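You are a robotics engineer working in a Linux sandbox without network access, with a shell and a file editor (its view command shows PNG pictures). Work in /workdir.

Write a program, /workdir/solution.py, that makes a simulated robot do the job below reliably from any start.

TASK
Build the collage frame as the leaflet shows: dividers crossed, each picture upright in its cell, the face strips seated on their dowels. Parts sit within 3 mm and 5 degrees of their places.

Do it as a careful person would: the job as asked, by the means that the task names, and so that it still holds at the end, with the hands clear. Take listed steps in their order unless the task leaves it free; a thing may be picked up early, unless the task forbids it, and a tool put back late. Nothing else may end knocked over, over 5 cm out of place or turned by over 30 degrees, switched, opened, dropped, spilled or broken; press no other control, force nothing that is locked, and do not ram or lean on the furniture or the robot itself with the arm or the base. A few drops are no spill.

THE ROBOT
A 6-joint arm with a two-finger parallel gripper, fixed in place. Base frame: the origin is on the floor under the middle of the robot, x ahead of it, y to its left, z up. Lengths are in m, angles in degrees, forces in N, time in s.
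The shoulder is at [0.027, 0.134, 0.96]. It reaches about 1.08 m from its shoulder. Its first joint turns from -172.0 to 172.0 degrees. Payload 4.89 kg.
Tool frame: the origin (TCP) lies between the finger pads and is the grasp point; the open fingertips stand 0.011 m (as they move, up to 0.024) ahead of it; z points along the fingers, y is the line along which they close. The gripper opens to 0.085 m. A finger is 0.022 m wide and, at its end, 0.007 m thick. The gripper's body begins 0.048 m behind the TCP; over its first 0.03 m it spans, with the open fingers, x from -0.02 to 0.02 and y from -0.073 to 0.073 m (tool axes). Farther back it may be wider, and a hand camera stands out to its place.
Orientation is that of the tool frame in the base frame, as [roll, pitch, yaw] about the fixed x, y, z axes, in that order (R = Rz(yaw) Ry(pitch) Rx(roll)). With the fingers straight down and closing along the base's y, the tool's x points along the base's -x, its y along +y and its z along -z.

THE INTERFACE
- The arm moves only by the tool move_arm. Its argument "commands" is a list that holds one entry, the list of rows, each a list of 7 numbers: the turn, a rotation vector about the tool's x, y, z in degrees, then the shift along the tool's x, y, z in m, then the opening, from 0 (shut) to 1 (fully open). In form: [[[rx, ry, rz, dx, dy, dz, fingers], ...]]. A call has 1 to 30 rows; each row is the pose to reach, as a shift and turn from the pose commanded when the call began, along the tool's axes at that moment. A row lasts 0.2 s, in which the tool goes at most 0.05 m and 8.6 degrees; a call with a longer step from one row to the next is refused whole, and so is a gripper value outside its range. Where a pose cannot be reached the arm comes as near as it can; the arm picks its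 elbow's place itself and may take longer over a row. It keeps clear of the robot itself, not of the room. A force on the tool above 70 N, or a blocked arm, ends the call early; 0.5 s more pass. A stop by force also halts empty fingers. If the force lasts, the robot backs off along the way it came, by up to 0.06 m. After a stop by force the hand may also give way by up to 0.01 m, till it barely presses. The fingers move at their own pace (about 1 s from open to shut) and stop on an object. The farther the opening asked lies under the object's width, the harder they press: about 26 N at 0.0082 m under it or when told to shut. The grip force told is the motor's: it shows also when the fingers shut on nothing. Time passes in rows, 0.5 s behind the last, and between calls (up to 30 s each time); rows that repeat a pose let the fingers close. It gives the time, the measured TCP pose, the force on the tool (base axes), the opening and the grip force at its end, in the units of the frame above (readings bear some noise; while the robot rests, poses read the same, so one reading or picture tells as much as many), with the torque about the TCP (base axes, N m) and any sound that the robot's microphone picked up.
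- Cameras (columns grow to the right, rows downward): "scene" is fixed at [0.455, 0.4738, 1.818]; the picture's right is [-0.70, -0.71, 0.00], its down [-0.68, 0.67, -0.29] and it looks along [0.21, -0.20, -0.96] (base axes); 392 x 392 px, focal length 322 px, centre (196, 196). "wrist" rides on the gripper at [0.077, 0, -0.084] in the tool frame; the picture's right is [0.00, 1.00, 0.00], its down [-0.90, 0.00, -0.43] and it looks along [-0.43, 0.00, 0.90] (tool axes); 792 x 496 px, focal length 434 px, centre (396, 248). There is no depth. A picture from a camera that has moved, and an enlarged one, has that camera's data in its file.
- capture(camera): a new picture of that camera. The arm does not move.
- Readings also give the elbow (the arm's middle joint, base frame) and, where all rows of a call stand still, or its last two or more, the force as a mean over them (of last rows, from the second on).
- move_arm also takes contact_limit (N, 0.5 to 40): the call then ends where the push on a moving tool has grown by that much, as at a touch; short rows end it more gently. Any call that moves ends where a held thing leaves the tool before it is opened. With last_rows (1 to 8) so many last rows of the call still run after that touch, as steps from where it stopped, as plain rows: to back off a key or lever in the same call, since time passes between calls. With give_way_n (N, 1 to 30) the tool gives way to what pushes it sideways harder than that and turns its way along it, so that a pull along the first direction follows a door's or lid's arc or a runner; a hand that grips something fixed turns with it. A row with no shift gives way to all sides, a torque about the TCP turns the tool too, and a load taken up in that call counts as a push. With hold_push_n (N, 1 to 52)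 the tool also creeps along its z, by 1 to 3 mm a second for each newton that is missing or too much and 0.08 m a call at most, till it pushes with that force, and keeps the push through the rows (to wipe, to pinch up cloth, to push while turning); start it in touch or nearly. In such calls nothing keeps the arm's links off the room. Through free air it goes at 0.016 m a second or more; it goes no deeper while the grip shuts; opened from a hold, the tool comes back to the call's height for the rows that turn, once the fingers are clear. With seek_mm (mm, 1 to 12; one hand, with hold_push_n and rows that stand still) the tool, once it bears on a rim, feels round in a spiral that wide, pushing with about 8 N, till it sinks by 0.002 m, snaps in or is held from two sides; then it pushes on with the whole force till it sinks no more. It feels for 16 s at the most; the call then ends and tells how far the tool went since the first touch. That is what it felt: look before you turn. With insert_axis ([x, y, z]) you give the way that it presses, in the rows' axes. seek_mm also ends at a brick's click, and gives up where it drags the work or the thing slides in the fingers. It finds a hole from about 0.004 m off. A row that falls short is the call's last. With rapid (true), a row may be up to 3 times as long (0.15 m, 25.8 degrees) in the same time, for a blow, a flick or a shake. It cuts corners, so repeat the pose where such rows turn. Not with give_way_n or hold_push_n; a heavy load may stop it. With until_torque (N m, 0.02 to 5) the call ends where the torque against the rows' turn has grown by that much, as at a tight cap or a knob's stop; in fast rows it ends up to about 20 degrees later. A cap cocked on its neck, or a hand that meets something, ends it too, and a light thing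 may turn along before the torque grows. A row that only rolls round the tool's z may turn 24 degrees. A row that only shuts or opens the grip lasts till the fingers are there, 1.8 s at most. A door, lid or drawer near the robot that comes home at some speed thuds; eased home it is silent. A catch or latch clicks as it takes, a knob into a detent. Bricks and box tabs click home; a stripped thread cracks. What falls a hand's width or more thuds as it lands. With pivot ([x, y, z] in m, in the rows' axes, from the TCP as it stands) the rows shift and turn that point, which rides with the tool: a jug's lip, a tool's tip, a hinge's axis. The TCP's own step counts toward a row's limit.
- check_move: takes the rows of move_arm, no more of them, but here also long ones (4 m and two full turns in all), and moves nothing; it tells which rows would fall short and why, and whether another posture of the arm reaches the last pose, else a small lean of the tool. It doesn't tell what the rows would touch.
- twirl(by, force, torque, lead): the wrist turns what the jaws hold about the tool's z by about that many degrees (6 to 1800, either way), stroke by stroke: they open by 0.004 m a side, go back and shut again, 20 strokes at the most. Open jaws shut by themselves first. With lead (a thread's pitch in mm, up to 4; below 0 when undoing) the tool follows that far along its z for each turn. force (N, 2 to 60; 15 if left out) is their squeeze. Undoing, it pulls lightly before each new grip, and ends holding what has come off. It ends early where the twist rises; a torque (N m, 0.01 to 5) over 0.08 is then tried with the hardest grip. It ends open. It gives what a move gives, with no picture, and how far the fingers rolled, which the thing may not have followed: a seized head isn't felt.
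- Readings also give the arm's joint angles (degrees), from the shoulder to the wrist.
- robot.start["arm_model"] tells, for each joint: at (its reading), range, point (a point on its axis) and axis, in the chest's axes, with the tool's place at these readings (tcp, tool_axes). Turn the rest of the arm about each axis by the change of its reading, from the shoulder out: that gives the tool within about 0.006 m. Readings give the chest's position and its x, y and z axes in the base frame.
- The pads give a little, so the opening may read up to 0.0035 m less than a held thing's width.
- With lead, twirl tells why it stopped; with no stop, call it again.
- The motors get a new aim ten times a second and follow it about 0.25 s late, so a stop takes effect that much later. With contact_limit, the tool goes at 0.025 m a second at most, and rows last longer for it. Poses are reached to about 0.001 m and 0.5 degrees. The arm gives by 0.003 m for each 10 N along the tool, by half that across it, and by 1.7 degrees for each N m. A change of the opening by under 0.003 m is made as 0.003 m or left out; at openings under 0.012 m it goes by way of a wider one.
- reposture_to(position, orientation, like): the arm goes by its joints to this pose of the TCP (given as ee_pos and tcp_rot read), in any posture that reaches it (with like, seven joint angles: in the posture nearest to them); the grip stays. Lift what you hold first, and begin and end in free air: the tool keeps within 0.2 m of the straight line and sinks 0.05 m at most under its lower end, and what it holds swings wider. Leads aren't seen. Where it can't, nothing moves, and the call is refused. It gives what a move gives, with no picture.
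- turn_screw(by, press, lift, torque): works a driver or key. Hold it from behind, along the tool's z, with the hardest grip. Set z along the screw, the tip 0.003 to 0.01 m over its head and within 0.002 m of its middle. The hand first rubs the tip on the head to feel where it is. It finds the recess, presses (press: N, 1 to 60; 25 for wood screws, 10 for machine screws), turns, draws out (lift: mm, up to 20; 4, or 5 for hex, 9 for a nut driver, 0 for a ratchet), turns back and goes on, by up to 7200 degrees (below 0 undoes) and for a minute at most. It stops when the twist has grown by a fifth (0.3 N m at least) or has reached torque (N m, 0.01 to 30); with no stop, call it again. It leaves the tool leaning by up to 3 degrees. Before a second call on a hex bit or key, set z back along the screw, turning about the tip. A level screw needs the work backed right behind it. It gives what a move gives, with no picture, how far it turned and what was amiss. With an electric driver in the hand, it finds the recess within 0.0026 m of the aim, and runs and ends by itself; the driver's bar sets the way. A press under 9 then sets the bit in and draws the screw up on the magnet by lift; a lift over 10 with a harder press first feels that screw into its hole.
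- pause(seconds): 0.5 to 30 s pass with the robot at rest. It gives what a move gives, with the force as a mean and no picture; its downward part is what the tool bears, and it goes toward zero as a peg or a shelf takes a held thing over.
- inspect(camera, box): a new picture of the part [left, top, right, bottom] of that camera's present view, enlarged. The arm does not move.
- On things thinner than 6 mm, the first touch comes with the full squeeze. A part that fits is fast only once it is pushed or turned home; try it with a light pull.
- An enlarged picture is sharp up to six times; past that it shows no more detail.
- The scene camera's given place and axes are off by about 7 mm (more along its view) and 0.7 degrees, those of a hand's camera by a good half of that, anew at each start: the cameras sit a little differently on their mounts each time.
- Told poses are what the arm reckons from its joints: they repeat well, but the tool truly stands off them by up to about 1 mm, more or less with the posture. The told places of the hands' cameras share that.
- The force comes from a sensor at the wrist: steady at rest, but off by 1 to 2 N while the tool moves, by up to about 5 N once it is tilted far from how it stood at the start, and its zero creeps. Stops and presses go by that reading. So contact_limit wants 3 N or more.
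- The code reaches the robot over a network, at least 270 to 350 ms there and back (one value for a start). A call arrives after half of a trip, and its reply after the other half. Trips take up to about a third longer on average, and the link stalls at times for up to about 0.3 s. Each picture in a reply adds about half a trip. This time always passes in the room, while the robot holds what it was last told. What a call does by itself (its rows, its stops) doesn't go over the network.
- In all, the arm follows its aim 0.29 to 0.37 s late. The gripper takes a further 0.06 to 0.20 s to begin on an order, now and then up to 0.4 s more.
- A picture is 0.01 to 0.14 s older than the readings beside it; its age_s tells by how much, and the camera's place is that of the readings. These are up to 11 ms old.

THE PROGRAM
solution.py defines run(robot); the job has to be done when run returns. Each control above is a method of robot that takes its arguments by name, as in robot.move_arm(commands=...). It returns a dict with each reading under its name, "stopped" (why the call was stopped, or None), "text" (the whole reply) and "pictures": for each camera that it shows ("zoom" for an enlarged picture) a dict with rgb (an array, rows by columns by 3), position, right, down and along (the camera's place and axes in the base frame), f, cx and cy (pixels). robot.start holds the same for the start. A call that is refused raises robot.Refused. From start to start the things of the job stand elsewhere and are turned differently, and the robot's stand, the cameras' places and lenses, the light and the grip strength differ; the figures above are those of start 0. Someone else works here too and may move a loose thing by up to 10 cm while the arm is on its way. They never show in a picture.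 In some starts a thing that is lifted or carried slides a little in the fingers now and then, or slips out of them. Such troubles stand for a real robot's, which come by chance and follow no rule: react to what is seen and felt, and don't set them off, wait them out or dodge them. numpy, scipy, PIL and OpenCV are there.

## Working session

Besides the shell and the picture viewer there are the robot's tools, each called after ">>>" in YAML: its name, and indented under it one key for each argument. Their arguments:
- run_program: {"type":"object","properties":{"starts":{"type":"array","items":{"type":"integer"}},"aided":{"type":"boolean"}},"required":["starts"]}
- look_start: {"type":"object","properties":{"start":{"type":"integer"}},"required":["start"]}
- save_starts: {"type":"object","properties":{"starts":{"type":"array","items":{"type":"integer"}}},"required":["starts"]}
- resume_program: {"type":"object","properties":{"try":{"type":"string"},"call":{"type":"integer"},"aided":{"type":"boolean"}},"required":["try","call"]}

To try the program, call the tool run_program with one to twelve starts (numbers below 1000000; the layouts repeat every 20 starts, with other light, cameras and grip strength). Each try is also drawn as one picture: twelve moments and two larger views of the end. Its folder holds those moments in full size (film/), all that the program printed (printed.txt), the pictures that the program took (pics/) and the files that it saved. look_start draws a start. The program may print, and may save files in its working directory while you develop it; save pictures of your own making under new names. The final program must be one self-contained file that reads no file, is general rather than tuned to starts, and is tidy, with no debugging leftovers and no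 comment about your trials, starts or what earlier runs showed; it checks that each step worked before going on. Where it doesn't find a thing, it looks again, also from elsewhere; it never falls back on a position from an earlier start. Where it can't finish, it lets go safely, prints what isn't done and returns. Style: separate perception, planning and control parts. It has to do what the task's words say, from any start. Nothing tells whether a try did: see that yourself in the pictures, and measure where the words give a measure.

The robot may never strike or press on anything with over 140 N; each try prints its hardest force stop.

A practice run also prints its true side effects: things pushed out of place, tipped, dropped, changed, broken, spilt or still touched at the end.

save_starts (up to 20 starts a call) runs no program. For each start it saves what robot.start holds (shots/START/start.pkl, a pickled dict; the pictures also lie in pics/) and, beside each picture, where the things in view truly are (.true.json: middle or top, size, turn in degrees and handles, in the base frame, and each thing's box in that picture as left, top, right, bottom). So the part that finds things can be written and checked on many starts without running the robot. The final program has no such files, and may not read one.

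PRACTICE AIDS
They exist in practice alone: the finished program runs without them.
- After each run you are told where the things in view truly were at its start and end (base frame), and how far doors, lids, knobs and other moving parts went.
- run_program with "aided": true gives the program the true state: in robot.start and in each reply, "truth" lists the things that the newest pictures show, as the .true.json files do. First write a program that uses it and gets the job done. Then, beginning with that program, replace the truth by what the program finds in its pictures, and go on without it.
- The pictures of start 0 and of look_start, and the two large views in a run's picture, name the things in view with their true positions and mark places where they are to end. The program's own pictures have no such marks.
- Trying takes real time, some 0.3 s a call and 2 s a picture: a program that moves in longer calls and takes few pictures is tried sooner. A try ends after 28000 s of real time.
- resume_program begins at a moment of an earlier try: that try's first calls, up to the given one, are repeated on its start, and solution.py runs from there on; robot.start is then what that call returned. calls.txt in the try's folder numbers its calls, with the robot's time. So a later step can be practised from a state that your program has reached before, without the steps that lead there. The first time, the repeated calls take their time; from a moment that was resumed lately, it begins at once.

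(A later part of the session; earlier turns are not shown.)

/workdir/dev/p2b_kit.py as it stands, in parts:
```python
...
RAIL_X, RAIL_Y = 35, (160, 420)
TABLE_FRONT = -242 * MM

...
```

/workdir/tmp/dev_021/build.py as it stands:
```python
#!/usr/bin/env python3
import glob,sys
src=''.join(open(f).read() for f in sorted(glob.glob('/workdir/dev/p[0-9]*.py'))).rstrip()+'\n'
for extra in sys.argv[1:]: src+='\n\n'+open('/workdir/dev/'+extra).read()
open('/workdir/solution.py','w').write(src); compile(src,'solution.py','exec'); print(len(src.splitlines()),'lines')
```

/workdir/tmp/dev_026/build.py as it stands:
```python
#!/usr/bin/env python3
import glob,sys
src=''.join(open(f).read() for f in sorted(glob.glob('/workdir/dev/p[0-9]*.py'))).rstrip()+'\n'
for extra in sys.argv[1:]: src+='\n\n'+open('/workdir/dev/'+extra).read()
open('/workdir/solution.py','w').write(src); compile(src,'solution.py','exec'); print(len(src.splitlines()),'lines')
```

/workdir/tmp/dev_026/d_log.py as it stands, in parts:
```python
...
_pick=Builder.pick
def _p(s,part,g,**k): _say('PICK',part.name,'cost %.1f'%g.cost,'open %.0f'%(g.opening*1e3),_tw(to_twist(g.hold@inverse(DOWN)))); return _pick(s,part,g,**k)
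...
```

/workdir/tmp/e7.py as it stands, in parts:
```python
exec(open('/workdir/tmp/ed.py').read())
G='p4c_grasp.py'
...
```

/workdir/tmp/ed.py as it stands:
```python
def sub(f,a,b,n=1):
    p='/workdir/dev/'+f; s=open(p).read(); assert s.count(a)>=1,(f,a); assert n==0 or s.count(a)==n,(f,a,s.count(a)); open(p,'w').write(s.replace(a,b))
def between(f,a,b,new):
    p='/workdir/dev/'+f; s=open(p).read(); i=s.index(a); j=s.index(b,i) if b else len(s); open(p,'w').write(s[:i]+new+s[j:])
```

```bash
cd /workdir && sed -i 's/^TABLE_FRONT = -242 \* MM/TABLE_FRONT = -239 * MM/' dev/p2b_kit.py && cat dev/p2b_kit.py && cat dev/p4c_grasp.py
```

```text
@dataclass(frozen=True)
class Picture:
    """A picture block: the hue of its ground and sides, and the skyline that parts ground from sky."""

    name: str
    hue: float
    skyline: tuple


MOUNTAINS = ((-26, -3), (-14, 14), (0, -1), (9, 7), (26, -6))
HILLS = ((-26, -9), (-14, -9.5), (10, -6), (26, -8.5))
SEA = ((-26, -5.5), (26, -5.5))

# The leaflet's last panel, row by row from the arrow's side and from left to right.
LEAFLET = [[Picture("blue", 222, MOUNTAINS), Picture("orange", 21, HILLS), Picture("green", 122, HILLS)],
           [Picture("yellow", 48, HILLS), Picture("red", 2, SEA), Picture("teal", 185, SEA)],
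           [Picture("purple", 261, MOUNTAINS), Picture("brown", 23, MOUNTAINS), Picture("pink", 335, HILLS)]]
PICTURES = [picture for row in LEAFLET for picture in row]


@dataclass(eq=False)
class Part:
    kind: Kind
    pose: np.ndarray
    picture: Picture = None
    merit: float = 1.0      # how well it fitted the pictures when it was found

    @property
    def name(self):
        return f"{self.picture.name} picture" if self.picture else self.kind.name

    @property
    def solids(self):
        return self.kind.shape.at(self.pose)


@dataclass(eq=False)
class Place:
    """Where a part belongs, in the case's axes."""

    step: int
    kind: Kind
    seat: np.ndarray
    picture: Picture = None
    filled: bool = False

    @property
    def name(self):
        return Part(self.kind, self.seat, self.picture).name

    def takes(self, part):
        return part.kind is self.kind and part.picture is self.picture


def leaflet_places():
    """All places, in the order of the leaflet's steps."""
    places = [Place(2, LONG_DIVIDER, shift(x * MM, 0, FLOOR + 7 * MM) @ turn(Z, -90)) for x in (SLOT_X, -SLOT_X)]
    places += [Place(3, SHORT_DIVIDER, shift(0, y * MM, FLOOR + 7 * MM)) for y in both(SLOT_Y)]
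    pitch_x, pitch_y = (SLOT_X + 2 + 72) / 2 * MM, (SLOT_Y + 2 + 90) / 2 * MM
    for r, row in enumerate(LEAFLET):
        places += [Place(4 + r, BLOCK, shift((1 - r) * pitch_x, (1 - c) * pitch_y, FLOOR + 9 * MM) @ turn(Z, -90), picture)
                   for c, picture in enumerate(row)]
    for kind, reach, heading in ((LONG_STRIP, 87, 90), (LONG_STRIP, 87, -90), (SHORT_STRIP, 105, 0), (SHORT_STRIP, 105, 180)):
        places.append(Place(7, kind, turn(Z, heading) @ shift(0, -reach * MM, 9 * MM)))
    return places


RAIL_X, RAIL_Y = 35, (160, 420)
TABLE_FRONT = -239 * MM


def fixture_solids():
    """The table, the mat with its rails, holders and corner stops, and what lies beside it, in the case's axes."""
    solids = [box((-200, 130), both(430), (-40, -20)), box((-135, 130), (490, 680), (-40, -17)),
              box((-198, -168), (495, 665), (-40, -5)), box((TABLE_FRONT / MM, 600), (-900, 1200), (-200, -29))]
    solids += [box((x - 6, x + 6), RAIL_Y, (-20, -9)) for x in both(RAIL_X)]
    holders = [(x, y) for x in (-140, -180) for y in both(62)] + [(x, y) for x in (-150, -185) for y in (218, 342)]
    solids += [box((x + s * 3, x + s * 10), (y - 6, y + 6), (-20, -14)) for x, y in holders for s in both(1)]
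    for a, b in itertools.product(both(1), both(1)):
        solids += [box((a * 103, a * 110), (b * 95, b * 128), (-20, -14)),
                   box((a * 78, a * 110), (b * 121, b * 128), (-20, -14))]
    return solids


FIXTURE = fixture_solids()
BENCH_X, BENCH_Y = (-0.25, 0.25), (-0.60, 0.66)


def leaning_card(foot, y):
    return Solid(np.array([(x, side, z) for side in y for x, z in ((foot, -29), (foot + 150, 240), (600, 240), (600, -29))]) * MM)


# The room that the leaflet, and the card beside it, may take up behind the mat.
CARDS = [leaning_card(140, (-250, 310)), leaning_card(170, (520, 1000))]


@dataclass
class Bench:
    """What the robot believes to be on the table."""

    case: np.ndarray
    places: list = field(default_factory=leaflet_places)
    loose: list = field(default_factory=list)
    refuted: list = field(default_factory=list)     # parts that were not there on a closer look

    def target(self, place):
        return self.case @ place.seat

    def built(self):
        return [Part(place.kind, self.target(place), place.picture) for place in self.places if place.filled]

    def parts(self, without=None):
        return [part for part in self.loose if part is not without] + self.built()

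    def solids(self, without=None):
        """Everything that stands high enough to hide a part."""
        return CASE.at(self.case) + [solid for part in self.parts(without) for solid in part.solids]

    def supports(self, without=None):
        return Obstacles([solid.moved(self.case) for solid in FIXTURE] + self.solids(without))

    def obstacles(self, without=None):
        return Obstacles([solid.moved(self.case) for solid in FIXTURE + CARDS] + self.solids(without))

    def missing(self):
        """The open places for which no loose part is known."""
        spare, places = list(self.loose), []
        for place in self.places:
            part = next((part for part in spare if place.takes(part)), None)
            if part and not place.filled:
                spare.remove(part)
            elif not place.filled:
                places.append(place)
        return places


# ======================================================================================
# Planning: grasps
# ======================================================================================

@dataclass(frozen=True)
class Handling:
    """How one family of parts is held and put in (mm)."""

    depths: tuple       # of the fingertips below the part's top, the best first
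    plays: tuple        # between each pad and the part on the way down
    end_margin: float   # how far from its end the middle of the pads must stay
    end_in_view: float  # how far its end should lie beyond the hand camera, along the tool's x
    hover: float        # above its seat, while it is lined up
    aside: float        # outward of its seat, while it is measured
    let_go: float       # the most that it may be above its seat when the fingers open
    looseness: float    # its play in its seat, as a multiple of a divider's
    via: tuple = ()     # (y, z) from its seat on the way down, to pass its neighbours' mitres


HANDLING = {"divider": Handling((10, 8, 6), (6, 3.5, 2), 12, 1, 17, 12, 2, 1.0),
            "block": Handling((7, 5.5), (8, 5, 3), 12, 0, 21, 0, 10, 1.7),
            "strip": Handling((12.5, 11), (7, 4, 2.5), 35, 9, 21, 33, 4, 2.0, ((-3, 21), (-3, 12), (0, 12)))}
SIDE_ROOM = 1.5 * MM    # between the open fingers and what is beside them
PLAIN_GRASP = 6.0       # a grasp that costs more is only used to put the part down for a better one
MOST_LEAN = 74          # degrees of the fingers from straight down, near the table
TOPPLE_TILTS = (18, 21, 25)     # degrees above level that tip over a divider standing on a pad
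RESTING_TILT = 7                # at which it neither tips nor slides
PITCHES = (0, 8, -8, 16, -16, 25, -25, 35, 45, 60)
SIDE_DEPTHS = {"divider": (6, 3), "block": (12, 8), "strip": (20, 17)}

# How a part may be let go on its way to upright, the best first. It falls onto the nearest face from there.
STOPOVERS = {"divider": [turn(X, roll) for roll in (0, 90, -90, 135, -135)],
             "block": [np.eye(4)] + [turn(axis, way * tilt) for tilt in (15, 30, 90, 100) for axis in (X, Y) for way in both(1)],
             "strip": [turn(X, roll) for roll in (0, 12, -12, 24, -24, 32, -32, 40, -40, 90, 104, 110, 115, 180)]}


@dataclass
class Grasp:
    hold: np.ndarray    # the tool in the part's axes
    width: float
    opening: float
    cost: float = 0.0
    depth: float = np.inf


def grip_box(kind, inward):
    """Middle and size of what the pads close on, and the depths to go to. An upturned strip offers its narrow underside."""
    if kind.family == "strip" and inward[2] > 0:
        return DOWEL_Y * MM * Y, kind.size - 6 * MM * Y, (6, 4.5)
    return np.zeros(3), kind.size, HANDLING[kind.family].depths if inward[2] else SIDE_DEPTHS[kind.family]


def make_hold(kind, inward, closing, depth, offset, pitch):
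    """The tool's pose in the part's axes, with the fingertips this deep under the face that they pass."""
    along, (middle, size, _) = np.cross(closing, inward), grip_box(kind, inward)
    tips = pose(np.column_stack([along, closing, inward]), middle + offset * along + (depth - abs(inward @ size) / 2) * inward)
    return tips @ turn(Y, pitch) @ shift(z=-fingertip(abs(closing @ size)))


def lowest_axis(p):
    """That of a part's axes which points down the most."""
    return min((X, -X, Y, -Y, Z, -Z), key=lambda axis: p[2, :3] @ axis)


def lies_flat(kind, p):
    """Whether it is a divider that lies on one of its faces."""
    return kind.family == "divider" and abs(p[2, 1]) > 0.8


def seats_of(place):
    return [place.seat, place.seat @ turn(Z, 180)] if place.kind.family == "divider" else [place.seat]


class GraspPlanner(Planner):
    """Chooses how to take a part, and how to bring it to its place."""

    def grasps(self, kind, inward, centred=False):
        """The ways to take a part with the fingers pointing about along one of its axes, the best first."""
        handling, found = HANDLING[kind.family], []
        _, size, depths = grip_box(kind, inward)
        for closing in (X, -X, Y, -Y, Z, -Z):
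            width, reach = abs(closing @ size), abs(np.cross(closing, inward) @ size) / 2
            if closing @ inward or width > 0.06:
                continue
            best = max(reach - self.optics.mount[0, 3] - handling.end_in_view * MM, -0.008) * (inward[2] < 0 and reach > 0.03)
            offsets = [x for x in best + spread(0.12, 0.008) if abs(x) < max(reach - handling.end_margin * MM, MM)]
            if kind.family == "strip" and closing[2]:
                offsets = [x for x in offsets if np.abs(kind.marks - x).min() > 0.017]
            offsets, pitches = ((0, -0.004, 0.004), (0,)) if centred else (offsets, PITCHES)
            for (deep, depth), (tight, play), offset, pitch in itertools.product(
                    enumerate(depths), enumerate(handling.plays), offsets, pitches):
                cost = deep + 1.2 * tight + abs(pitch) / 5 + max(offset - best, 4 * (best - offset)) / 0.016
                found.append((cost, closing, depth * MM, offset, pitch, width, width + 2 * play * MM))
        for cost, closing, depth, offset, pitch, width, opening in sorted(found, key=lambda g: g[0]):
            yield Grasp(make_hold(kind, inward, closing, depth, offset, pitch), width, opening, cost, depth)

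    def plain_grasps(self, part):
        """The grasps from above that are good enough to bring a part to its place."""
        upright = lean_of(part.pose[:3, 2]) < 55
        return itertools.takewhile(lambda grasp: upright and grasp.cost < PLAIN_GRASP, self.grasps(part.kind, -Z))

    def can_hold(self, p, grasp, obstacles, margin=SIDE_ROOM):
        """Whether the hand has room at a part at p and on its way there. The margin may be less below the fingers."""
        tool, hand = p @ grasp.hold, hand_points(grasp.opening + 2 * (SIDE_ROOM - margin))
        return (self.room(tool, hand, obstacles) >= margin and self.room(tool, hand_points(grasp.width), obstacles) > 0
                and self.room(tool @ shift(z=-APPROACH), hand, obstacles) >= margin
                and self.kinematics.joints(shift(0.004, 0, 0.06) @ tool) is not None)

    def difficulty(self, part):
        """The cost of the best plain grasp that the part offers where it lies; it is high if there is none."""
        obstacles = self.bench.obstacles(part)
        costs = (grasp.cost for grasp in self.plain_grasps(part) if self.can_hold(part.pose, grasp, obstacles))
        return next(costs, PLAIN_GRASP + lean_of(part.pose[:3, 2]) // 55)

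    def release_height(self, kind, seat, hold, width, obstacles):
        """The least height above its seat at which the hand has room with this part; None if it is too high."""
        tool = self.bench.case @ seat @ hold
        hand = np.vstack([hand_points(width), hand_points(width + RELEASE)])
        if self.kinematics.joints(shift(0.004, 0, 0.06) @ tool) is None:
            return None
        heights = np.arange(0, HANDLING[kind.family].let_go + 0.1, 0.5) * MM
        if self.room(raised(tool, heights[-1]), hand, obstacles) < 0.6 * MM:
            return None
        return next(h for h in heights if self.room(raised(tool, h), hand, obstacles) >= 0.6 * MM)

    def direct_grasp(self, part, place, obstacles):
        """(grasp, seat) to bring the part straight to its place, or None."""
        best, least = None, PLAIN_GRASP
        for grasp in itertools.takewhile(lambda g: g.cost < least, self.plain_grasps(part)):
            if not self.can_hold(part.pose, grasp, obstacles):
                continue
            tight = 3 - min(self.room(part.pose @ grasp.hold, hand_points(grasp.opening), obstacles) / MM, 3)
            for seat in seats_of(place):
                height = self.release_height(part.kind, seat, grasp.hold, grasp.width, obstacles)
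                if height is not None:
                    rolls = [self.kinematics.joints(p @ grasp.hold)[5] for p in (part.pose, self.bench.case @ seat)]
                    cost = grasp.cost + tight + 0.1 * height / MM + np.abs(rolls).sum() / 400
                    if cost < least:
                        best, least = (grasp, seat), cost
        return best

    def free_spots(self, part, stance, obstacles):
        """Poses in this stance with room around, the nearest first.

        A strip goes on the rails, a flat divider across the case, where it can be gripped deeply, and all else on the mat."""
        kind, body = part.kind, np.vstack([solid.corners for solid in part.kind.body])
        stance, room = raised(stance, -apply(stance, body)[:, 2].min()), 0.004
        if kind.family == "strip":
            spots = [shift(0, y * MM, RAIL_TOP) @ turn(Z, way) @ stance for y in range(200, 385, 12) for way in (0, 180)]
        elif lies_flat(kind, stance):
            spots = [shift(0, y * MM) @ turn(Z, way) @ stance for y in (0, 61, -61) for way in (0, 180)]
        else:
            spots = [shift(x * MM, y * MM, MAT) @ turn(Z, way) @ stance for way in range(0, 360, 45)
                     for x in range(-165, 76, 24) for y in range(-390, 391, 30)]
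            spots, room = [p for p in spots if np.all(np.abs(apply(p, body)[:, :2] + (0.035, 0)) < (0.155, 0.42))], 0.012
        spots = [self.bench.case @ spot for spot in spots]
        spots.sort(key=lambda p: np.linalg.norm(p[:3, 3] - part.pose[:3, 3]) + np.abs(p[:3, 0] - part.pose[:3, 0]).sum() / 20)
        return [p for p in spots if obstacles.clearance(apply(p, kind.shape.outline) + room * Z, room) > 0.95 * room]

    def parking(self, part, place, grasp, spots, obstacles):
        """One of the spots at which the part can be let go with this grasp, and taken well again; or None."""
        grasp = replace(grasp, opening=grasp.width + RELEASE)
        for drop in (0.0, 2 * MM, 4 * MM):
            for p in itertools.islice((p for p in spots[:150] if self.can_hold(raised(p, drop), grasp, obstacles, 0.6 * MM)), 30):
                if lean_of(p[:3, 2]) > 1 or self.direct_grasp(replace(part, pose=p), place, obstacles):
                    return raised(p, drop)
        return None

    def detour(self, part, place, obstacles):
        """(grasp, spot) to put the part down in a better stance or where there is more room; or None."""
        kind = part.kind
        options = list(self.grasps(kind, lowest_axis(part.pose)))
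        possible = lru_cache(None)(lambda k: self.can_hold(part.pose, options[k], obstacles, 0.6 * MM))
        for stance in (s for s in STOPOVERS[kind.family] if lean_of(s[:3, 2]) < lean_of(part.pose[:3, 2]) + 20):
            lowest = apply(stance, kind.shape.corners)[:, 2].min() - (0.016 if kind.family == "strip" else 0.003)
            clear = (k for k, g in enumerate(options) if lean_of(-(stance @ g.hold)[:3, 2]) < MOST_LEAN
                     and apply(stance @ g.hold, hand_points(g.width))[:, 2].min() > lowest and possible(k))
            chosen = [options[k] for k in itertools.islice(clear, 0, 24, 3)]
            spots = self.free_spots(part, stance, obstacles) if chosen else []
            for grasp in chosen:
                spot = self.parking(part, place, grasp, spots, obstacles)
                if spot is not None:
                    return grasp, spot
        return None

    def slanted_grasp(self, part, obstacles):
        """A grasp across the corners of a part that offers no square one, or None."""
        section, options = np.vstack([solid.corners for solid in part.kind.body]) * (0, 1, 1), []
        for roll in (15, -15, 30, -30, 44, -44):
            squares = self.grasps(part.kind, lowest_axis(part.pose @ turn(X, roll)))
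            for square, deeper in itertools.product(itertools.islice(squares, 600), (0.0, 0.003, 0.006)):
                hold = turn(X, roll) @ square.hold
                across = apply(inverse(hold), section + hold[0, 3] * X)[:, 1]
                width, cost = np.ptp(across), square.cost + abs(roll) / 15 - deeper / 0.002
                hold = hold @ shift(0, across.min() + width / 2, deeper)
                options.append(Grasp(hold, width, width + square.opening - square.width, cost))
        options.sort(key=lambda grasp: grasp.cost)
        return next((grasp for grasp in options if self.can_hold(part.pose, grasp, obstacles, 0.6 * MM)), None)

    def edge_grasp(self, part, obstacles):
        """A grasp across the middle of a divider that lies flat, with the fingertips well past it; or None."""
        options = self.grasps(part.kind, lowest_axis(part.pose), centred=True) if lies_flat(part.kind, part.pose) else ()
        options = [grasp for grasp in options if grasp.depth > 5 * MM and self.can_hold(part.pose, grasp, obstacles)]
        return min(options, key=lambda g: g.cost + abs(self.kinematics.joints(part.pose @ g.hold)[5]) / 400, default=None)

    def upswing(self, held):
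        """How to swing the fingers up till a divider, held by its edges, would topple towards the palm; or None.

        Gives a function for the tool's pose at a tilt above level. The divider's lower edge comes onto the lower pad."""
        obstacles, points, way = self.bench.obstacles(), hand_points(0.024, held), np.sign(held.pose[1, 2])
        for height, y, pointing in itertools.product(np.arange(0.17, 0.36, 0.02), (0.28, -0.25, 0.0), (135, 120, 150, -135, 105)):
            point = apply(self.bench.case, (-0.08, y, MAT + height))
            start = shift(*point) @ hand_turn(heading_of(point - self.kinematics.base) + pointing - 90 * way)

            def tilted(tilt):
                return start @ turn(X, -way * (90 + tilt))

            if all(self.room(tilted(tilt), points, obstacles, 0.02) >= 0.02 for tilt in range(max(TOPPLE_TILTS), -91, -5)):
                return tilted
        return None

    def slide_out(self, part, obstacles):
        """(tool, move) to press the shut fingers on a hemmed-in part and draw it to where it can be gripped; or None."""
        inward, heading = lowest_axis(part.pose), heading_of(part.pose[:3, 0])
        top, options = apply(part.pose, -inward * part.kind.size / 2), list(self.grasps(part.kind, inward, centred=True))
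        outline = apply(raised(part.pose, 2 * MM), part.kind.shape.outline)
        for distance, way in itertools.product((0.006, 0.01, 0.014, 0.02, 0.03), (90, -90, 0, 180, 45, -45, 135, -135)):
            move = distance * turn(Z, heading + way)[:3, 0]
            stations = np.outer((0.3, 0.6, 1.0), move)
            if (apply(inverse(self.bench.case), top + move)[0] < TABLE_FRONT + 0.014
                    or any(obstacles.clearance(outline + station) < 0 for station in stations)
                    or not any(self.can_hold(shift(*move) @ part.pose, grasp, obstacles, 0.6 * MM) for grasp in options)):
                continue
            for lead, twist in itertools.product((0.0, 0.003), (0, 180, 90, 270)):
                tool = shift(*top + lead * unit(move)) @ hand_turn(heading + twist) @ shift(z=-fingertip(0))
                if all(self.room(shift(*station) @ tool, hand_points(0), obstacles) > 1.5 * MM for station in (0 * move, *stations)):
                    return tool, move
        return None
```

```bash
cd /workdir && cat dev/p5_arm.py dev/p6_job.py
```

```text
# ======================================================================================
# Control: the arm
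# ======================================================================================

class Mishap(Exception):
    """A step did not go as planned; it is worth looking again and trying anew."""


class Arm:
    """Moves the tool to poses in the base frame."""

    def __init__(self, robot):
        self.robot, self.opening = robot, FULL_OPENING
        self.note(robot.start)
        self.aim = self.tool    # the commanded pose, from which the rows count
        self.grip = None        # the least and the most that the thing in the fingers may measure across

    def note(self, reply):
        self.tool, self.width, self.force = told_tool(reply), reply["gripper_width"], np.array(reply["force"])

    def spans(self, *widths):
        """Whether the fingers stand as they would on a thing of this width, or of one between these."""
        return max(min(widths) - 5 * MM, 1.2 * MM) < self.width < max(widths) + 2.5 * MM

    def follow(self, path, **options):
        """Runs through the poses. Returns why it was stopped, or None."""
        for first in range(0, len(path), 30):
            stretch = path[first:first + 30]
            steps = [to_twist(inverse(self.aim) @ tool) for tool in stretch]
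            rows = [np.r_[np.degrees(t[3:]), t[:3], self.opening / FULL_OPENING].tolist() for t in steps]
            try:
                reply = self.robot.move_arm(commands=[rows], **options)
            except self.robot.Refused as refusal:
                raise Mishap(f"a move was refused ({refusal})") from refusal
            self.note(reply)
            distance, angle = gap(stretch[-1], self.tool)
            astray = reply["stopped"] or distance > 1.5 * MM or angle > 0.8
            self.aim = blend(stretch[-1], self.tool, 1.0 if astray else 0.25)
            if self.grip and not self.spans(*self.grip):
                self.grip = None
                raise Mishap("the part slipped out of the fingers")
            if reply["stopped"]:
                return reply["stopped"]
        return None

    def move(self, goal, step=0.015):
        return self.follow(straight(self.aim, goal, step) + [goal])

    def feel(self, goal, limit=5.0, step=0.004, via=()):
        """Goes straight to the goal unless it touches something. Returns whether it was stopped."""
        corners = [self.aim, *via, goal]
        path = [tool for a, b in zip(corners, corners[1:]) for tool in straight(a, b, step) + [b]]
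        return self.follow(path, contact_limit=limit) is not None

    def settle(self, goal):
        for _ in range(3):
            distance, angle = gap(self.tool, goal)
            if distance > 0.8 * MM or angle > 0.5:
                self.move(goal)

    def line_up(self, goal, misfit):
        """Comes down to the goal till misfit(tool) is about 1 or less. Returns whether it touched something.

        The arm moves in whole millimetres and half degrees. A small wobble on the way changes what is left over."""
        above = raised(goal, 0.009)
        for attempt in range(20):
            roll, pitch = turn(X, (-2.5, 2.5)[attempt % 2]), turn(Y, (1.7, -1.7)[attempt % 2])
            wobble = [above, above @ roll, above @ roll @ pitch, above @ pitch] if attempt else []
            if self.follow(straight(self.aim, above, 0.005) + wobble + [above] + straight(above, goal, 0.003) + [goal], contact_limit=5.0):
                return True
            if misfit(self.tool) < 1 + attempt / 15:
                break
        return False

    def set_opening(self, width):
        self.opening, self.grip = float(np.clip(width, 0.0, FULL_OPENING)), None
        self.follow([self.aim] * (3 + int(abs(self.width - self.opening) / 0.015)))

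    def close_on(self, *widths):
        """Shuts the fingers. Returns whether they hold a thing of this width, or of one between these."""
        self.set_opening(0.0)
        self.grip = widths if self.spans(*widths) else None
        return self.grip is not None

    def picture(self):
        return self.robot.capture(camera="wrist")["pictures"]["wrist"]


# ======================================================================================
# Control: looking about
# ======================================================================================

BENCH_GUESS = shift(0.72, 0.17, 0.769)      # only tells where to look first
SEARCH = [(0.04, 0.0), (0.04, 0.25), (0.04, -0.25), (-0.12, 0.12), (-0.12, -0.12), (0.04, 0.5), (0.04, -0.5)]
CALIBRATION = [(0.0, 0.13, 0.29, 0, 10), (0.08, 0.0, 0.27, 90, 20), (0.0, 0.0, 0.25, 160, 0), (0.0, 0.0, 0.23, 0, 32),
               (0.0, -0.13, 0.29, 0, 10), (-0.11, 0.0, 0.28, -100, 15)]
SURVEY = ([(-0.13, y, 0, 5) for y in (-0.38, -0.14, 0.14, 0.40)] + [(0.07, y, 0, 12) for y in (0.45, 0.22, -0.20, -0.40)]
          + [(x, y, heading, 15) for x, y, heading in ((-0.10, -0.42, -80), (0.0, -0.25, -80), (-0.12, -0.08, -80),
                                                       (-0.12, 0.12, 80), (0.0, 0.28, 80), (-0.10, 0.42, 80), (0.0, 0.52, 70))])
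AROUND = [(-0.05, 0.0, 0, -5), (0.05, 0.0, 0, 25), (0.0, 0.06, 70, 22), (0.0, -0.06, -70, 22)]


class Scout:
    """Carries the hand camera about and keeps the picture of the bench up to date."""

    def __init__(self, robot):
        self.arm, self.optics, self.bench = Arm(robot), Optics(robot.start), Bench(BENCH_GUESS)
        self.planner = GraspPlanner(robot.start, self.optics, self.bench)
        self.held = None    # the part in the hand, with its pose in the tool's axes

    def travel(self, goal):
        points = hand_points(max(self.arm.width, self.arm.opening), self.held)
        path = self.planner.route(self.arm.aim, goal, points)
        if path is None:
            raise Mishap("found no free way for the arm")
        stopped = self.arm.follow(path + [goal])
        if stopped:
            raise Mishap(f"the arm was stopped on its way ({stopped})")

    def look(self):
        return View(self.arm.picture(), self.optics, self.arm.tool, self.arm.width)

    def look_at(self, sights):
        """Views of (point, distance, heading, tilt), as far as they can be reached."""
        views = []
        for sight in sights:
            tool = self.planner.viewpoint(*sight)
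            if tool is not None and self.planner.route(self.arm.aim, tool, hand_points(self.arm.opening)):
                self.travel(tool)
                views.append(self.look())
        return views

    def locate_case(self):
        """Finds the case and calibrates the hand camera on it."""
        for distance, (x, y) in itertools.product((0.5, 0.42), SEARCH):
            self.bench.case = BENCH_GUESS
            for view in self.look_at([(BENCH_GUESS[:3, 3] + (x, y, 0), distance, 0, 12)]):
                rough = find_case(view, BENCH_GUESS[2, 3])
                if rough is not None:
                    self.bench.case = rough
                    views = self.look_at([(apply(rough, (x, y, 0)), *sight) for x, y, *sight in CALIBRATION])
                    case = calibrate(self.optics, views, rough)
                    if case is not None:
                        self.bench.case = case
                        return views
        raise Mishap("the frame's case was not found")

    def measure_case(self, views, in_front=()):
        case = track_case(views, self.bench, in_front)
        if case is not None:
            self.bench.case = case

    def survey(self, swing=0):
        sights = [(apply(self.bench.case, (x, y, MAT)), 0.35, heading + swing, tilt) for x, y, heading, tilt in SURVEY]
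        return self.look_at(sights)

    def take_stock(self, views, least=GOOD_FIT):
        find_bars(views, self.bench, least)
        find_blocks(views, self.bench, least - 0.08)

    def look_closely(self, p, distance=0.22):
        """Views of a part at p from two sides, with its length across the picture."""
        outward = heading_of(p[:3, 3] - self.planner.kinematics.base)
        heading = outward + (heading_of(p[:3, 0]) - outward) % 180 - 90
        return self.look_at([(p[:3, 3], distance, heading, tilt) for tilt in (-12, 32)])

    def search_around(self, point):
        """Looks anew at everything near a point, and for whatever is missing there."""
        outward = heading_of(point - self.planner.kinematics.base)
        views = self.look_at([(point + (x, y, 0), 0.3, outward + heading, tilt) for x, y, heading, tilt in AROUND])
        self.measure_case(views)
        for part in [part for part in self.bench.loose if np.linalg.norm(part.pose[:3, 3] - point) < 0.16]:
            self.update(part, find_again(facing(views, part.kind, part.pose, 4), part, self.bench))
        self.take_stock(views)

    def update(self, part, seen):
        """Replaces what was known of a part by what was seen of it, which may be nothing."""
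        self.bench.loose = [other for other in self.bench.loose
                            if other is not part and not (seen and seen.picture and other.picture is seen.picture)]
        if seen:
            self.bench.loose.append(seen)

    def awkwardness(self, part):
        """What lies on the frame has to go first; what is hemmed in or has to be turned over goes last."""
        on_frame = np.all(np.abs(apply(inverse(self.bench.case), part.pose[:3, 3])[:2]) < (0.11, 0.13))
        return -1.0 if on_frame else self.planner.difficulty(part) + (part.merit < GOOD_FIT + 0.15) / 2

    def find(self, place):
        """A part for this place, measured from close by. Looks further and further if need be."""
        for attempt in range(5):
            part = min(filter(place.takes, self.bench.loose), key=self.awkwardness, default=None)
            if part is None:
                views = self.survey(swing=25 * (attempt % 3 - 1))
                self.measure_case(views)
                self.take_stock(views, FAINT_FIT)
                if not any(map(place.takes, self.bench.loose)):
                    self.bench.refuted.clear()
                continue
            seen = find_again(self.look_closely(part.pose), part, self.bench)
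            self.update(part, seen)
            if seen and place.takes(seen):
                return seen
            self.bench.refuted.append(part)
            self.search_around(part.pose[:3, 3])
        raise Mishap(f"no {place.name} was found")
```

```bash
cd /workdir && cat dev/p7_build.py
```

```text
# ======================================================================================
# Control: handling the parts
# ======================================================================================

# Where to aim (mm along and across a divider, degrees) when it has not gone in at the first try.
NUDGES = np.array([(0, 0, 0), (0, 0, 0), (0.5, 0, 0), (-0.5, 0, 0), (0, 0.35, 0), (0, -0.35, 0),
                   (0, 0, 0.2), (0, 0, -0.2), (1, 0, 0), (-1, 0, 0)])


def height_above(kind, p, seat):
    """How far the highest corner of a part at p is above where it would be in its seat."""
    return (apply(p, kind.shape.corners) - apply(seat, kind.shape.corners))[:, 2].max()


def misfit(kind, p, seat):
    """How far the underside of a part at p lies beside its seat, in units of what is good enough."""
    ends = np.array([(x, 0, -1) for x in both(1)]) * kind.size / 2
    if kind.family == "strip":
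        ends = np.array([(x, DOWEL_Y * MM, -(9 + DOWEL_LENGTH) * MM) for x in kind.marks])
    return np.max(np.abs(apply(inverse(seat) @ p, ends) - ends)[:, :2] / (0.3 * MM, 0.24 * MM))


class Handler(Scout):
    """Picks parts up, turns them over and puts them down."""

    @property
    def carried(self):
        """The held part, with its pose in the base frame."""
        return replace(self.held, pose=self.arm.tool @ self.held.pose)

    def check_hold(self):
        """Measures how the part sits in the fingers. Returns the view."""
        view = self.look()
        fit = track_held(view, self.held)
        if fit.quality < 0.45:
            raise Mishap(f"the {self.held.name} is not in the fingers as it should be")
        self.held.pose = inverse(view.tool) @ fit.pose
        return view

    def check_picture(self, view):
        """Makes sure that a block in the fingers shows the picture that it was taken for, and the right way up."""
        part, doubt = read_block([view], self.carried.pose) or (None, 0.0)
        if doubt < -1.0 and (part.picture is not self.held.picture or gap(part.pose, self.carried.pose)[1] > 90):
            self.held = replace(part, pose=inverse(view.tool) @ part.pose)
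            raise Mishap("the block in the fingers is not what it was taken for")

    def check_lying(self, part):
        """Makes sure that the part still lies where it was seen, and measures it once more."""
        fit = track_part(self.look(), part, self.bench.solids(part))
        if fit.quality < 0.25 or gap(fit.pose, part.pose)[0] > 3 * MM:
            raise Mishap(f"the {part.name} has moved")
        part.pose = fit.pose

    def pick(self, part, grasp, *other_widths):
        arm = self.arm
        self.travel(part.pose @ grasp.hold @ shift(z=-APPROACH))
        arm.set_opening(grasp.opening)
        self.check_lying(part)
        tool, deeper = part.pose @ grasp.hold, 3 * MM if grasp.depth < 4 * MM else 0.0
        arm.settle(tool @ shift(z=-APPROACH))
        if arm.feel(tool @ shift(z=deeper), limit=4.0):
            if (inverse(tool) @ arm.tool)[2, 3] < -2 * MM:
                raise Mishap(f"the fingers met something on their way to the {part.name}")
            arm.move(raised(arm.aim, MM))
        self.bench.loose.remove(part)
        if not arm.close_on(grasp.width, *other_widths):
            self.bench.refuted.append(part)
            raise Mishap(f"the fingers did not close on the {part.name}")
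        self.held = replace(part, pose=inverse(grasp.hold))
        arm.move(raised(arm.aim, 0.025), step=0.006)

    def release(self):
        """Lets go and draws the fingers back."""
        self.held = None
        self.arm.set_opening(min(self.arm.width + RELEASE, FULL_OPENING))
        self.arm.move(self.arm.aim @ shift(z=-0.03), step=0.008)

    def lower(self, spot, deeper=0.0):
        """Brings the held part down to this pose, or till it touches."""
        tool = spot @ inverse(self.held.pose)
        self.travel(raised(tool, 0.02))
        self.arm.feel(raised(tool, -deeper), limit=5.0, step=0.0025)

    def put_down(self, spot):
        self.lower(spot, deeper=3 * MM if np.abs(spot[2, :3]).max() > 0.999 else 0.0)
        self.bench.loose.append(self.carried)
        self.release()

    def parking(self, place):
        """A spot at which to put the held part down as it is held, if possible upright."""
        part, obstacles = self.carried, self.bench.obstacles()
        grasp = Grasp(inverse(self.held.pose), self.arm.width, self.arm.width + RELEASE)
        for stance in (s for s in STOPOVERS[part.kind.family] if lean_of(-(s @ grasp.hold)[:3, 2]) < MOST_LEAN):
            spot = self.planner.parking(part, place, grasp, self.planner.free_spots(part, stance, obstacles), obstacles)
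            if spot is not None:
                return spot
        raise Mishap(f"found no room to put the {part.name} down")

    def stand_up(self, part, place, grasp):
        """Takes a flat divider by its edges, lets it topple onto a pad, grips its faces and stands it on the mat."""
        arm, kind = self.arm, part.kind
        self.pick(part, grasp)
        view = self.look()
        self.held.pose = max((self.held.pose, self.held.pose @ turn(X, 180)), key=lambda p: marks_support([view], kind, view.tool @ p, ()))
        tilted = self.planner.upswing(self.held)
        if tilted is None:
            raise Mishap(f"found no room to turn the {part.name}")
        path = [tilted(tilt) for tilt in np.linspace(-90, RESTING_TILT, 20)]
        self.travel(path[0])
        arm.follow(path)
        for peak in TOPPLE_TILTS:
            arm.set_opening(kind.size[2] + 4 * MM)
            arm.follow([tilted(peak - short) for short in (11, 7, 4, 2, 1, 0, 0, 6, 12)] + path[-1:] * 2)
            toppled = arm.close_on(kind.size[1])
            if toppled or not arm.spans(kind.size[2]):
                break
        arm.follow(path[::-1])
        if not toppled:
            arm.close_on(kind.size[2])
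            raise Mishap(f"the {part.name} did not topple in the fingers")
        self.held.pose = inverse(make_hold(kind, -Z, Y, 0.014, 0.0, 0.0))
        self.lower(self.parking(place), deeper=5 * MM)
        arm.move(raised(arm.aim, MM))
        arm.set_opening(kind.size[1] + RELEASE)
        arm.close_on(kind.size[1])
        self.bench.loose.append(self.carried)
        self.release()

    def slide(self, part, tool, move):
        """Draws a part along under the shut fingers."""
        arm = self.arm
        self.travel(raised(tool, APPROACH))
        self.check_lying(part)
        arm.set_opening(0.0)
        if not arm.feel(raised(tool, -0.005), limit=4.0):
            raise Mishap(f"the fingers did not meet the {part.name}")
        arm.follow(straight(arm.aim, shift(*move) @ arm.aim, 0.0015), hold_push_n=6.0)
        part.pose = shift(*move) @ part.pose
        arm.move(raised(arm.aim, APPROACH), step=0.008)

    def free_hand(self, place):
        """Puts down whatever is in the fingers, and takes the hand up."""
        if self.held and self.arm.grip:
            try:
                self.arm.move(raised(self.arm.aim, 0.02), step=0.006)
                self.put_down(self.parking(place))
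            except Mishap:
                if self.arm.grip:
                    self.arm.feel(raised(self.arm.aim, self.bench.case[2, 3] + TABLE - self.arm.aim[2, 3]), step=0.005)
        self.release()
        self.arm.move(self.planner.aloft(self.arm.aim, hand_points(FULL_OPENING)))
        self.arm.set_opening(FULL_OPENING)


# ======================================================================================
# Control: building
# ======================================================================================

TRIES = 16  # for each place; turning a part over takes some of them


class Builder(Handler):
    """Takes the parts one by one and puts them in their places."""

    def level_on_rim(self, beside):
        """Presses the held divider on the rim beside its slots, which levels it and tells how deep it is held."""
        arm, on_rim = self.arm, raised(beside, -FLOOR)
        if not arm.feel(raised(on_rim, -0.005) @ inverse(self.held.pose), limit=7.0, step=0.0025):
            raise Mishap(f"the {self.held.name} did not meet the rim")
        self.held.pose = inverse(arm.tool) @ raised(arm.tool @ self.held.pose, (on_rim - arm.tool @ self.held.pose)[2, 3])
        arm.move(raised(arm.aim, 0.01), step=0.005)

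    def insert(self, place, seat):
        """Lines the held part up over its seat and lowers it in."""
        arm, kind, handling = self.arm, place.kind, HANDLING[place.kind.family]
        hover, aside = handling.hover * MM, shift(y=-handling.aside * MM)
        for x, y, yaw in NUDGES * handling.looseness:
            self.travel(raised(self.bench.case @ seat @ aside, hover + 0.009) @ inverse(self.held.pose))
            if kind.family == "divider":
                self.level_on_rim(self.bench.case @ seat @ aside)
            self.measure_case([self.check_hold()], [self.carried])
            hold, target = inverse(self.held.pose), self.bench.case @ seat @ shift(x * MM, y * MM) @ turn(Z, yaw)
            release = self.planner.release_height(kind, seat, hold, arm.width, self.bench.obstacles())
            if release is None:
                break
            if not arm.line_up(raised(target, hover) @ hold, lambda tool: misfit(kind, tool @ self.held.pose, target)):
                via = [shift(*target[:3, :3] @ (0, y * MM, z * MM - hover)) @ arm.aim for y, z in handling.via]
                arm.feel(raised(arm.aim, release - hover), limit=6.0, step=0.002, via=via)
            if height_above(kind, arm.tool @ self.held.pose, target) < (handling.let_go + 1.5) * MM:
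                return self.release()
            arm.move(raised(arm.aim, hover + 0.009 - (arm.tool @ self.held.pose - target)[2, 3]), step=0.006)
        raise Mishap(f"the {place.name} did not go in")

    def press(self, place):
        """Pushes a part home with the shut fingers."""
        arm, kind, target = self.arm, place.kind, self.bench.target(place)
        spots = {"divider": [(x, 0) for x in both(0.055)], "block": [(0, 0)]}.get(kind.family)
        arm.set_opening(0.0)
        obstacles = self.bench.obstacles()
        for x, y in spots or [(x, DOWEL_Y * MM) for x in kind.marks]:
            top = shift(*apply(target, (x, y, kind.size[2] / 2)))
            tools = [top @ hand_turn(heading_of(target[:3, 0]) + way) @ shift(z=-fingertip(0)) for way in (0, 180, 90, 270)]
            tools = [tool for tool in tools if self.planner.room(raised(tool, 0.012), hand_points(0), obstacles) > 0]
            for tool in sorted(tools, key=lambda t: gap(t, arm.tool)[1])[:1]:
                self.travel(raised(tool, 0.018))
                arm.feel(raised(tool, -0.012), limit=12.0 if spots else 30.0, step=0.003)
                arm.move(raised(tool, 0.03))

    def seat_height(self, place):
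        """Looks how far the part stands above its seat; infinite if it is not there."""
        self.arm.set_opening(FULL_OPENING)
        views = self.look_closely(self.bench.target(place))
        self.measure_case(views, [Part(place.kind, self.bench.target(place))])
        target = self.bench.target(place)
        fit = track_seated(views, Part(place.kind, target), self.bench.solids())
        beside = np.linalg.norm((fit.pose - target)[:2, 3])
        return height_above(place.kind, fit.pose, target) if fit.quality > 0.4 and beside < 3 * MM else np.inf

    def confirm(self, place):
        """Checks that the part is home, and presses it if it is not quite."""
        height = self.seat_height(place)
        if 1.5 * MM < height < 0.012:
            self.press(place)
            height = self.seat_height(place)
        place.filled = height < 2.4 * MM
        if not place.filled:
            self.bench.loose.append(Part(place.kind, self.bench.target(place), place.picture))
            raise Mishap(f"the {place.name} is not seated")

    def advance(self, place):
        """Gets a part into this place, or else into a stance from which that can be done."""
        self.arm.set_opening(FULL_OPENING)
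        part = self.find(place)
        if any(np.less(gap(part.pose, self.bench.case @ seat), (2.5 * MM, 4)).all() for seat in seats_of(place)):
            self.bench.loose.remove(part)
            return self.confirm(place)
        obstacles = self.bench.obstacles(part)
        if plan := self.planner.direct_grasp(part, place, obstacles):
            self.pick(part, plan[0])
            view = self.check_hold()
            if place.picture:
                self.check_picture(view)
            self.insert(place, plan[1])
            self.confirm(place)
        elif grasp := self.planner.edge_grasp(part, obstacles):
            self.stand_up(part, place, grasp)
        elif plan := self.planner.detour(part, place, obstacles):
            self.pick(part, plan[0])
            self.put_down(plan[1])
        elif plan := self.planner.slide_out(part, obstacles):
            self.slide(part, *plan)
        elif grasp := self.planner.slanted_grasp(part, obstacles):
            self.pick(part, grasp, *part.kind.size[1:])     # it may turn square to the pads
            self.put_down(self.parking(place))
        else:
            raise Mishap(f"found no way to take the {part.name}")

    def recover(self, place):
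        """Frees the hand and looks at what has become of the things around it."""
        spot = self.arm.tool[:3, 3] + 0.02 * self.arm.tool[:3, 2]
        self.free_hand(place)
        self.search_around(np.r_[spot[:2], self.bench.case[2, 3] + FLOOR])

    def do_step(self, places):
        """Fills the places of one step of the leaflet. Returns whether they are all filled."""
        tries = dict.fromkeys(places, 0)

        def order(place):
            return tries[place] // 5, min(map(self.awkwardness, filter(place.takes, self.bench.loose)), default=99)

        while waiting := [place for place in places if not place.filled and tries[place] < TRIES]:
            place = min(waiting, key=order)
            tries[place] += 1
            try:
                self.advance(place)
            except Mishap as mishap:
                print(f"{place.name}: {mishap}")
                with suppress(Mishap):
                    self.recover(place)
        return all(place.filled for place in places)

    def build(self):
        views = self.locate_case()
        self.take_stock(views + self.survey())
        for _, places in itertools.groupby(self.bench.places, key=lambda place: place.step):
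            if not self.do_step(list(places)):
                break

    def finish(self):
        """Takes the hand well clear of the bench and tells what is left undone."""
        undone = [place for place in self.bench.places if not place.filled]
        with suppress(Mishap):
            self.free_hand(undone[0] if undone else None)
            self.travel(shift(*self.bench.case[:3, 3] + (-0.2, 0, 0.25)) @ hand_turn())
        print("Not done: " + ", ".join(place.name for place in undone) if undone else "The frame is built.")


def run(robot):
    builder = Builder(robot)
    try:
        builder.build()
    except Mishap as mishap:
        print(mishap)
    finally:
        builder.finish()
```

```bash
cd /workdir && sed -i 's/< TABLE_FRONT + 0.014/< TABLE_FRONT + 0.012/' dev/p4c_grasp.py && python3 dev/build.py d_log.py && cat dev/d_log.py && cat dev/t_plan.py && (timeout 550 python3 dev/t_plan.py 12 16 18 2>&1 | tail -70)
```

```text
2133 lines
# ---- dev hooks
import pickle, time, traceback
_LOG={'views':[],'events':[]}
_T=[0.0]; _N=[0]
def _say(*a):
    line=f'[{_N[0]} {_T[0]:.0f}s] '+' '.join(str(x) for x in a); _LOG['events'].append(line); open('events.txt','a').write(line+'\n')
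def _tw(t): return np.r_[t[:3]*1e3,np.degrees(t[3:])].round(2).tolist()
def _wrap(owner,name,after):
    get=(lambda: owner[name]) if isinstance(owner,dict) else (lambda: getattr(owner,name))
    f=get()
    def g(*a,**k):
        r=f(*a,**k); after(r,*a,**k); return r
    if isinstance(owner,dict): owner[name]=g
    else: setattr(owner,name,g)
_G=globals(); _B=[None]
def _c(p): return _tw(to_twist(inverse(_B[0].bench.case)@p))
def _note(r,s,reply):
    _T[0]=reply['time_s']; _N[0]+=1
    if reply.get('stopped') and 'as much as was asked' not in reply['stopped']: _say('   stopped:',reply['stopped'][:50],reply['force'])
    if 'sound' in reply and reply['sound']: _say('   sound',reply['sound'])
_wrap(Arm,'note',_note)
_TR=[[]]
def _pic(s):
    r=s.robot.capture(camera='wrist'); _N[0]+=1; _TR[0]=r.get('truth',[]); return r['pictures']['wrist']
Arm.picture=_pic
def _true(p):
    if not _TR[0]: return ''
    t=min(_TR[0],key=lambda t:np.linalg.norm(p[:3,3]-t['centre'])); e=(t['centre']-p[:3,3])*1e3
    return 'TRUE d%s dyaw %.1f tilt %s/%.1f'%(e.round(1).tolist(),(t['yaw']-heading_of(p[:3,0])+90)%180-90,t['tilt'],lean_of(p[:3,2])) if np.linalg.norm(e)<40 else 'TRUE none'
_lu=Arm.line_up
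def _l(s,goal,m):
    M=[]; r=_lu(s,goal,lambda t:(M.append(round(float(m(t)),1)),m(t))[1]); _say('  line_up',r,M); return r
Arm.line_up=_l
def _look(r,s): r.n=len(_LOG['views']); _LOG['views'].append((cv2.imencode('.png',r.rgb)[1],r.tool,r.width,r.focal,r.centre,s.bench.case.copy(),s.held and (s.held.kind.name,s.held.pose.copy())))
_wrap(Scout,'look',_look)
_wrap(_G,'track_held',lambda r,v,h:_say('  held v%d q%.2f'%(v.n,r.quality),_tw(to_twist(inverse(v.tool)@r.pose@inverse(h.pose))),'w%.1f'%(v.width*1e3),'at',_c(r.pose)[:3],_true(r.pose)))
_wrap(_G,'track_part',lambda r,v,p,o:_say('  lying v%d q%.2f'%(v.n,r.quality),_tw(to_twist(inverse(p.pose)@r.pose))))
_wrap(_G,'track_case',lambda r,v,b,o=():_say('  case v%d'%v[0].n,r if r is None else _tw(to_twist(inverse(b.case)@r))))
_wrap(_G,'find_again',lambda r,v,p,b:_say(' again',p.name,[x.n for x in v],r and (r.name,round(float(r.merit),2),_c(r.pose),_true(r.pose))))
_wrap(_G,'height_above',lambda r,*a:_say('  height %.1f'%(r*1e3)))
_wrap(Scout,'take_stock',lambda r,s,v,*a:_say('stock',len(s.bench.loose),'missing',[p.name for p in s.bench.missing()]))
#_wrap(Arm,'settle',lambda r,s,g,**k:_say('  settle',_tw(np.r_[(s.tool-g)[:3,3],to_twist(inverse(g)@s.tool)[3:]])))
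_wrap(Arm,'feel',lambda r,s,g,**k:_say('  feel',r,((s.tool-g)[:3,3]*1e3).round(1).tolist(),s.force.tolist()))
_wrap(GraspPlanner,'detour',lambda r,*a:_say(' detour',r and (round(r[0].cost,1),_c(r[1]))))
_wrap(GraspPlanner,'slide_out',lambda r,*a:_say(' slide',r and (r[1]*1e3).round(0).tolist()))
_wrap(GraspPlanner,'upswing',lambda r,s,h:_say(' upswing',r and _c(r(0)),h.pose[1,2].round(1)))
_wrap(Builder,'stand_up',lambda r,*a:_say(' STOOD'))
_wrap(Builder,'put_down',lambda r,s,p:_say(' PUT',_c(p)))
_pick=Builder.pick
def _p(s,part,g,**k): _say('PICK',part.name,'cost %.1f'%g.cost,'open %.0f'%(g.opening*1e3),_tw(to_twist(g.hold@inverse(DOWN)))); return _pick(s,part,g,**k)
Builder.pick=_p
_wrap(Builder,'level_on_rim',lambda r,s,b:_say('  levelled',_tw(to_twist(s.held.pose))[:3]))
_wrap(_G,'track_seated',lambda r,v,p,o:_say('  seat v%d q%.2f'%(v[0].n,r.quality),_tw(to_twist(inverse(p.pose)@r.pose)),_true(r.pose)))
_wrap(Builder,'confirm',lambda r,s,p:_say('SEATED',p.name))
_wrap(Arm,'close_on',lambda r,s,w:r or _say('  close',r,s.width))
_wrap(Builder,'press',lambda r,s,p:_say(' PRESSED'))
_mi=Mishap.__init__
def _m(s,*a): _mi(s,*a); _say('MISHAP',*a)
Mishap.__init__=_m
_bi=Builder.__init__
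def _b(s,robot): _bi(s,robot); _B[0]=s
Builder.__init__=_b
_run=run
def run(robot):
    t0=time.time()
    try: _run(robot)
    except Exception: _say(traceback.format_exc()); print(traceback.format_exc()[-100:])
    b=_B[0]; o=b.optics; _LOG['optics']=(o.told_mount,o.error,o.gains,o.level); _LOG['start']={k:v for k,v in robot.start.items()}
    _LOG['filled']=[p.filled for p in b.bench.places]; _LOG['loose']=[(p.kind.name,p.pose,p.picture and p.picture.name) for p in b.bench.loose]; _LOG['case']=b.bench.case
    pickle.dump(_LOG,open('log.pkl','wb'))
    print('filled',sum(_LOG['filled']),'mishaps',sum('MISHAP' in e for e in _LOG['events']),'real %.0f'%(time.time()-t0))
exec(open('/workdir/dev/lib.py').read())
for s in map(int,sys.argv[1:]):
    o,op,rough,case,cal,sv=load(s); b=Bench(case)
    f=f'/workdir/tmp/bench{s}.pkl'
    if not os.path.exists(f):
        find_bars(sv+cal,b,GOOD_FIT); find_blocks(sv+cal,b,GOOD_FIT-.08); pickle.dump([(p.kind.name,p.pose,p.picture and PICTURES.index(p.picture),p.merit) for p in b.loose],open(f,'wb'))
    b.loose=[Part(KINDS[k],p,None if i is None else PICTURES[i],m) for k,p,i,m in pickle.load(open(f,'rb'))]
    pl=GraspPlanner(o['start'],op,b)
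    for place in b.places:
        parts=sorted(filter(place.takes,b.loose),key=lambda p:lean_of(p.pose[:3,2])//12)
        if not parts: print(s,'no',place.name); place.filled=True; continue
        part=parts[0]
        if place.kind.family=='strip' and lean_of(part.pose[:3,2])>12 and place is not b.places[-1] and not hasattr(place,'late'): place.late=1; b.places.append(place); continue
        for k in range(5):
            t=time.time(); ob=b.obstacles(part); r=pl.direct_grasp(part,place,ob)
            if r:
                if r[0].cost>3 or time.time()-t>2: print(s,part.name,'direct cost %.1f t %.1f'%(r[0].cost,time.time()-t))
                break
            g=pl.edge_grasp(part,ob)
            if g:
                path=pl.upswing(replace(part,pose=inverse(g.hold)))
                print(s,part.name,'edge',g.cost,path and path(0)[:3,3],'t %.1f'%(time.time()-t)); break
            d=pl.detour(part,place,ob)
            print(s,part.name,'lean %.0f'%lean_of(part.pose[:3,2]),(inverse(case)@part.pose)[:3,3],'detour',d and (round(d[0].cost,1),(inverse(case)@d[1])[:3,3],round(lean_of(d[1][:3,2])),round(lean_of(-(d[1]@d[0].hold)[:3,2]))),'t %.1f'%(time.time()-t))
            if not d:
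                t=time.time(); d=pl.slide_out(part,ob); print('   slide',d and d[1],'t %.1f'%(time.time()-t))
                if not d: break
                part.pose=shift(*d[1])@part.pose; continue
            L=lean_of(d[1][:3,2]); part.pose=d[1]
            if 1<L<50 or 91<L<120: part.pose=shift(*d[1][:2,3],case[2,3]+RAIL_TOP+(.009 if L<50 else .015))@turn(Z,heading_of(d[1][:3,0]))@turn(X,0 if L<50 else 90)
        b.loose.remove(part); place.filled=True
12 short divider lean 90 [ 0.0221  0.4417 -0.0272] detour None t 0.7
   slide [-0.0005  0.014   0.    ] t 0.3
12 short divider lean 90 [ 0.0216  0.4557 -0.0272] detour (np.float64(2.2), array([0.   , 0.061, 0.002]), 90, 0) t 0.3
12 short divider edge 0.0 [ 0.5839 -0.081   0.9596] t 0.0
16 long divider lean 102 [-0.2204  0.038  -0.0225] detour (np.float64(1.0), array([0.   , 0.061, 0.002]), 90, 0) t 0.2
16 long divider edge 0.0 [ 0.6356 -0.0326  0.9589] t 0.1
16 short divider lean 82 [-0.2151  0.2164 -0.0216] detour (np.float64(3.0), array([0.   , 0.061, 0.002]), 90, 0) t 0.3
16 short divider edge 0.0 [ 0.6356 -0.0326  0.9589] t 0.1
18 long divider lean 93 [-0.2163 -0.1032 -0.0265] detour (np.float64(5.5), array([ 0.   , -0.061,  0.002]), 90, 0) t 0.7
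18 long divider edge 0.0 [ 0.635  -0.0308  0.9594] t 0.0
18 yellow picture direct cost 3.2 t 0.1
18 long face strip direct cost 5.0 t 0.1
```

```bash
cd /workdir && python3 - <<'E'
exec(open('/workdir/tmp/ed.py').read())
sub('d_log.py',"def _p(s,part,g,**k)","def _p(s,part,g,*a,**k)")
sub('d_log.py',"return _pick(s,part,g,**k)","return _pick(s,part,g,*a,**k)")
sub('d_log.py',"lambda r,s,w:r or","lambda r,s,*w:r or")
E
python3 dev/build.py d_log.py && python3 -c "import solution"
```

```text
2133 lines
```

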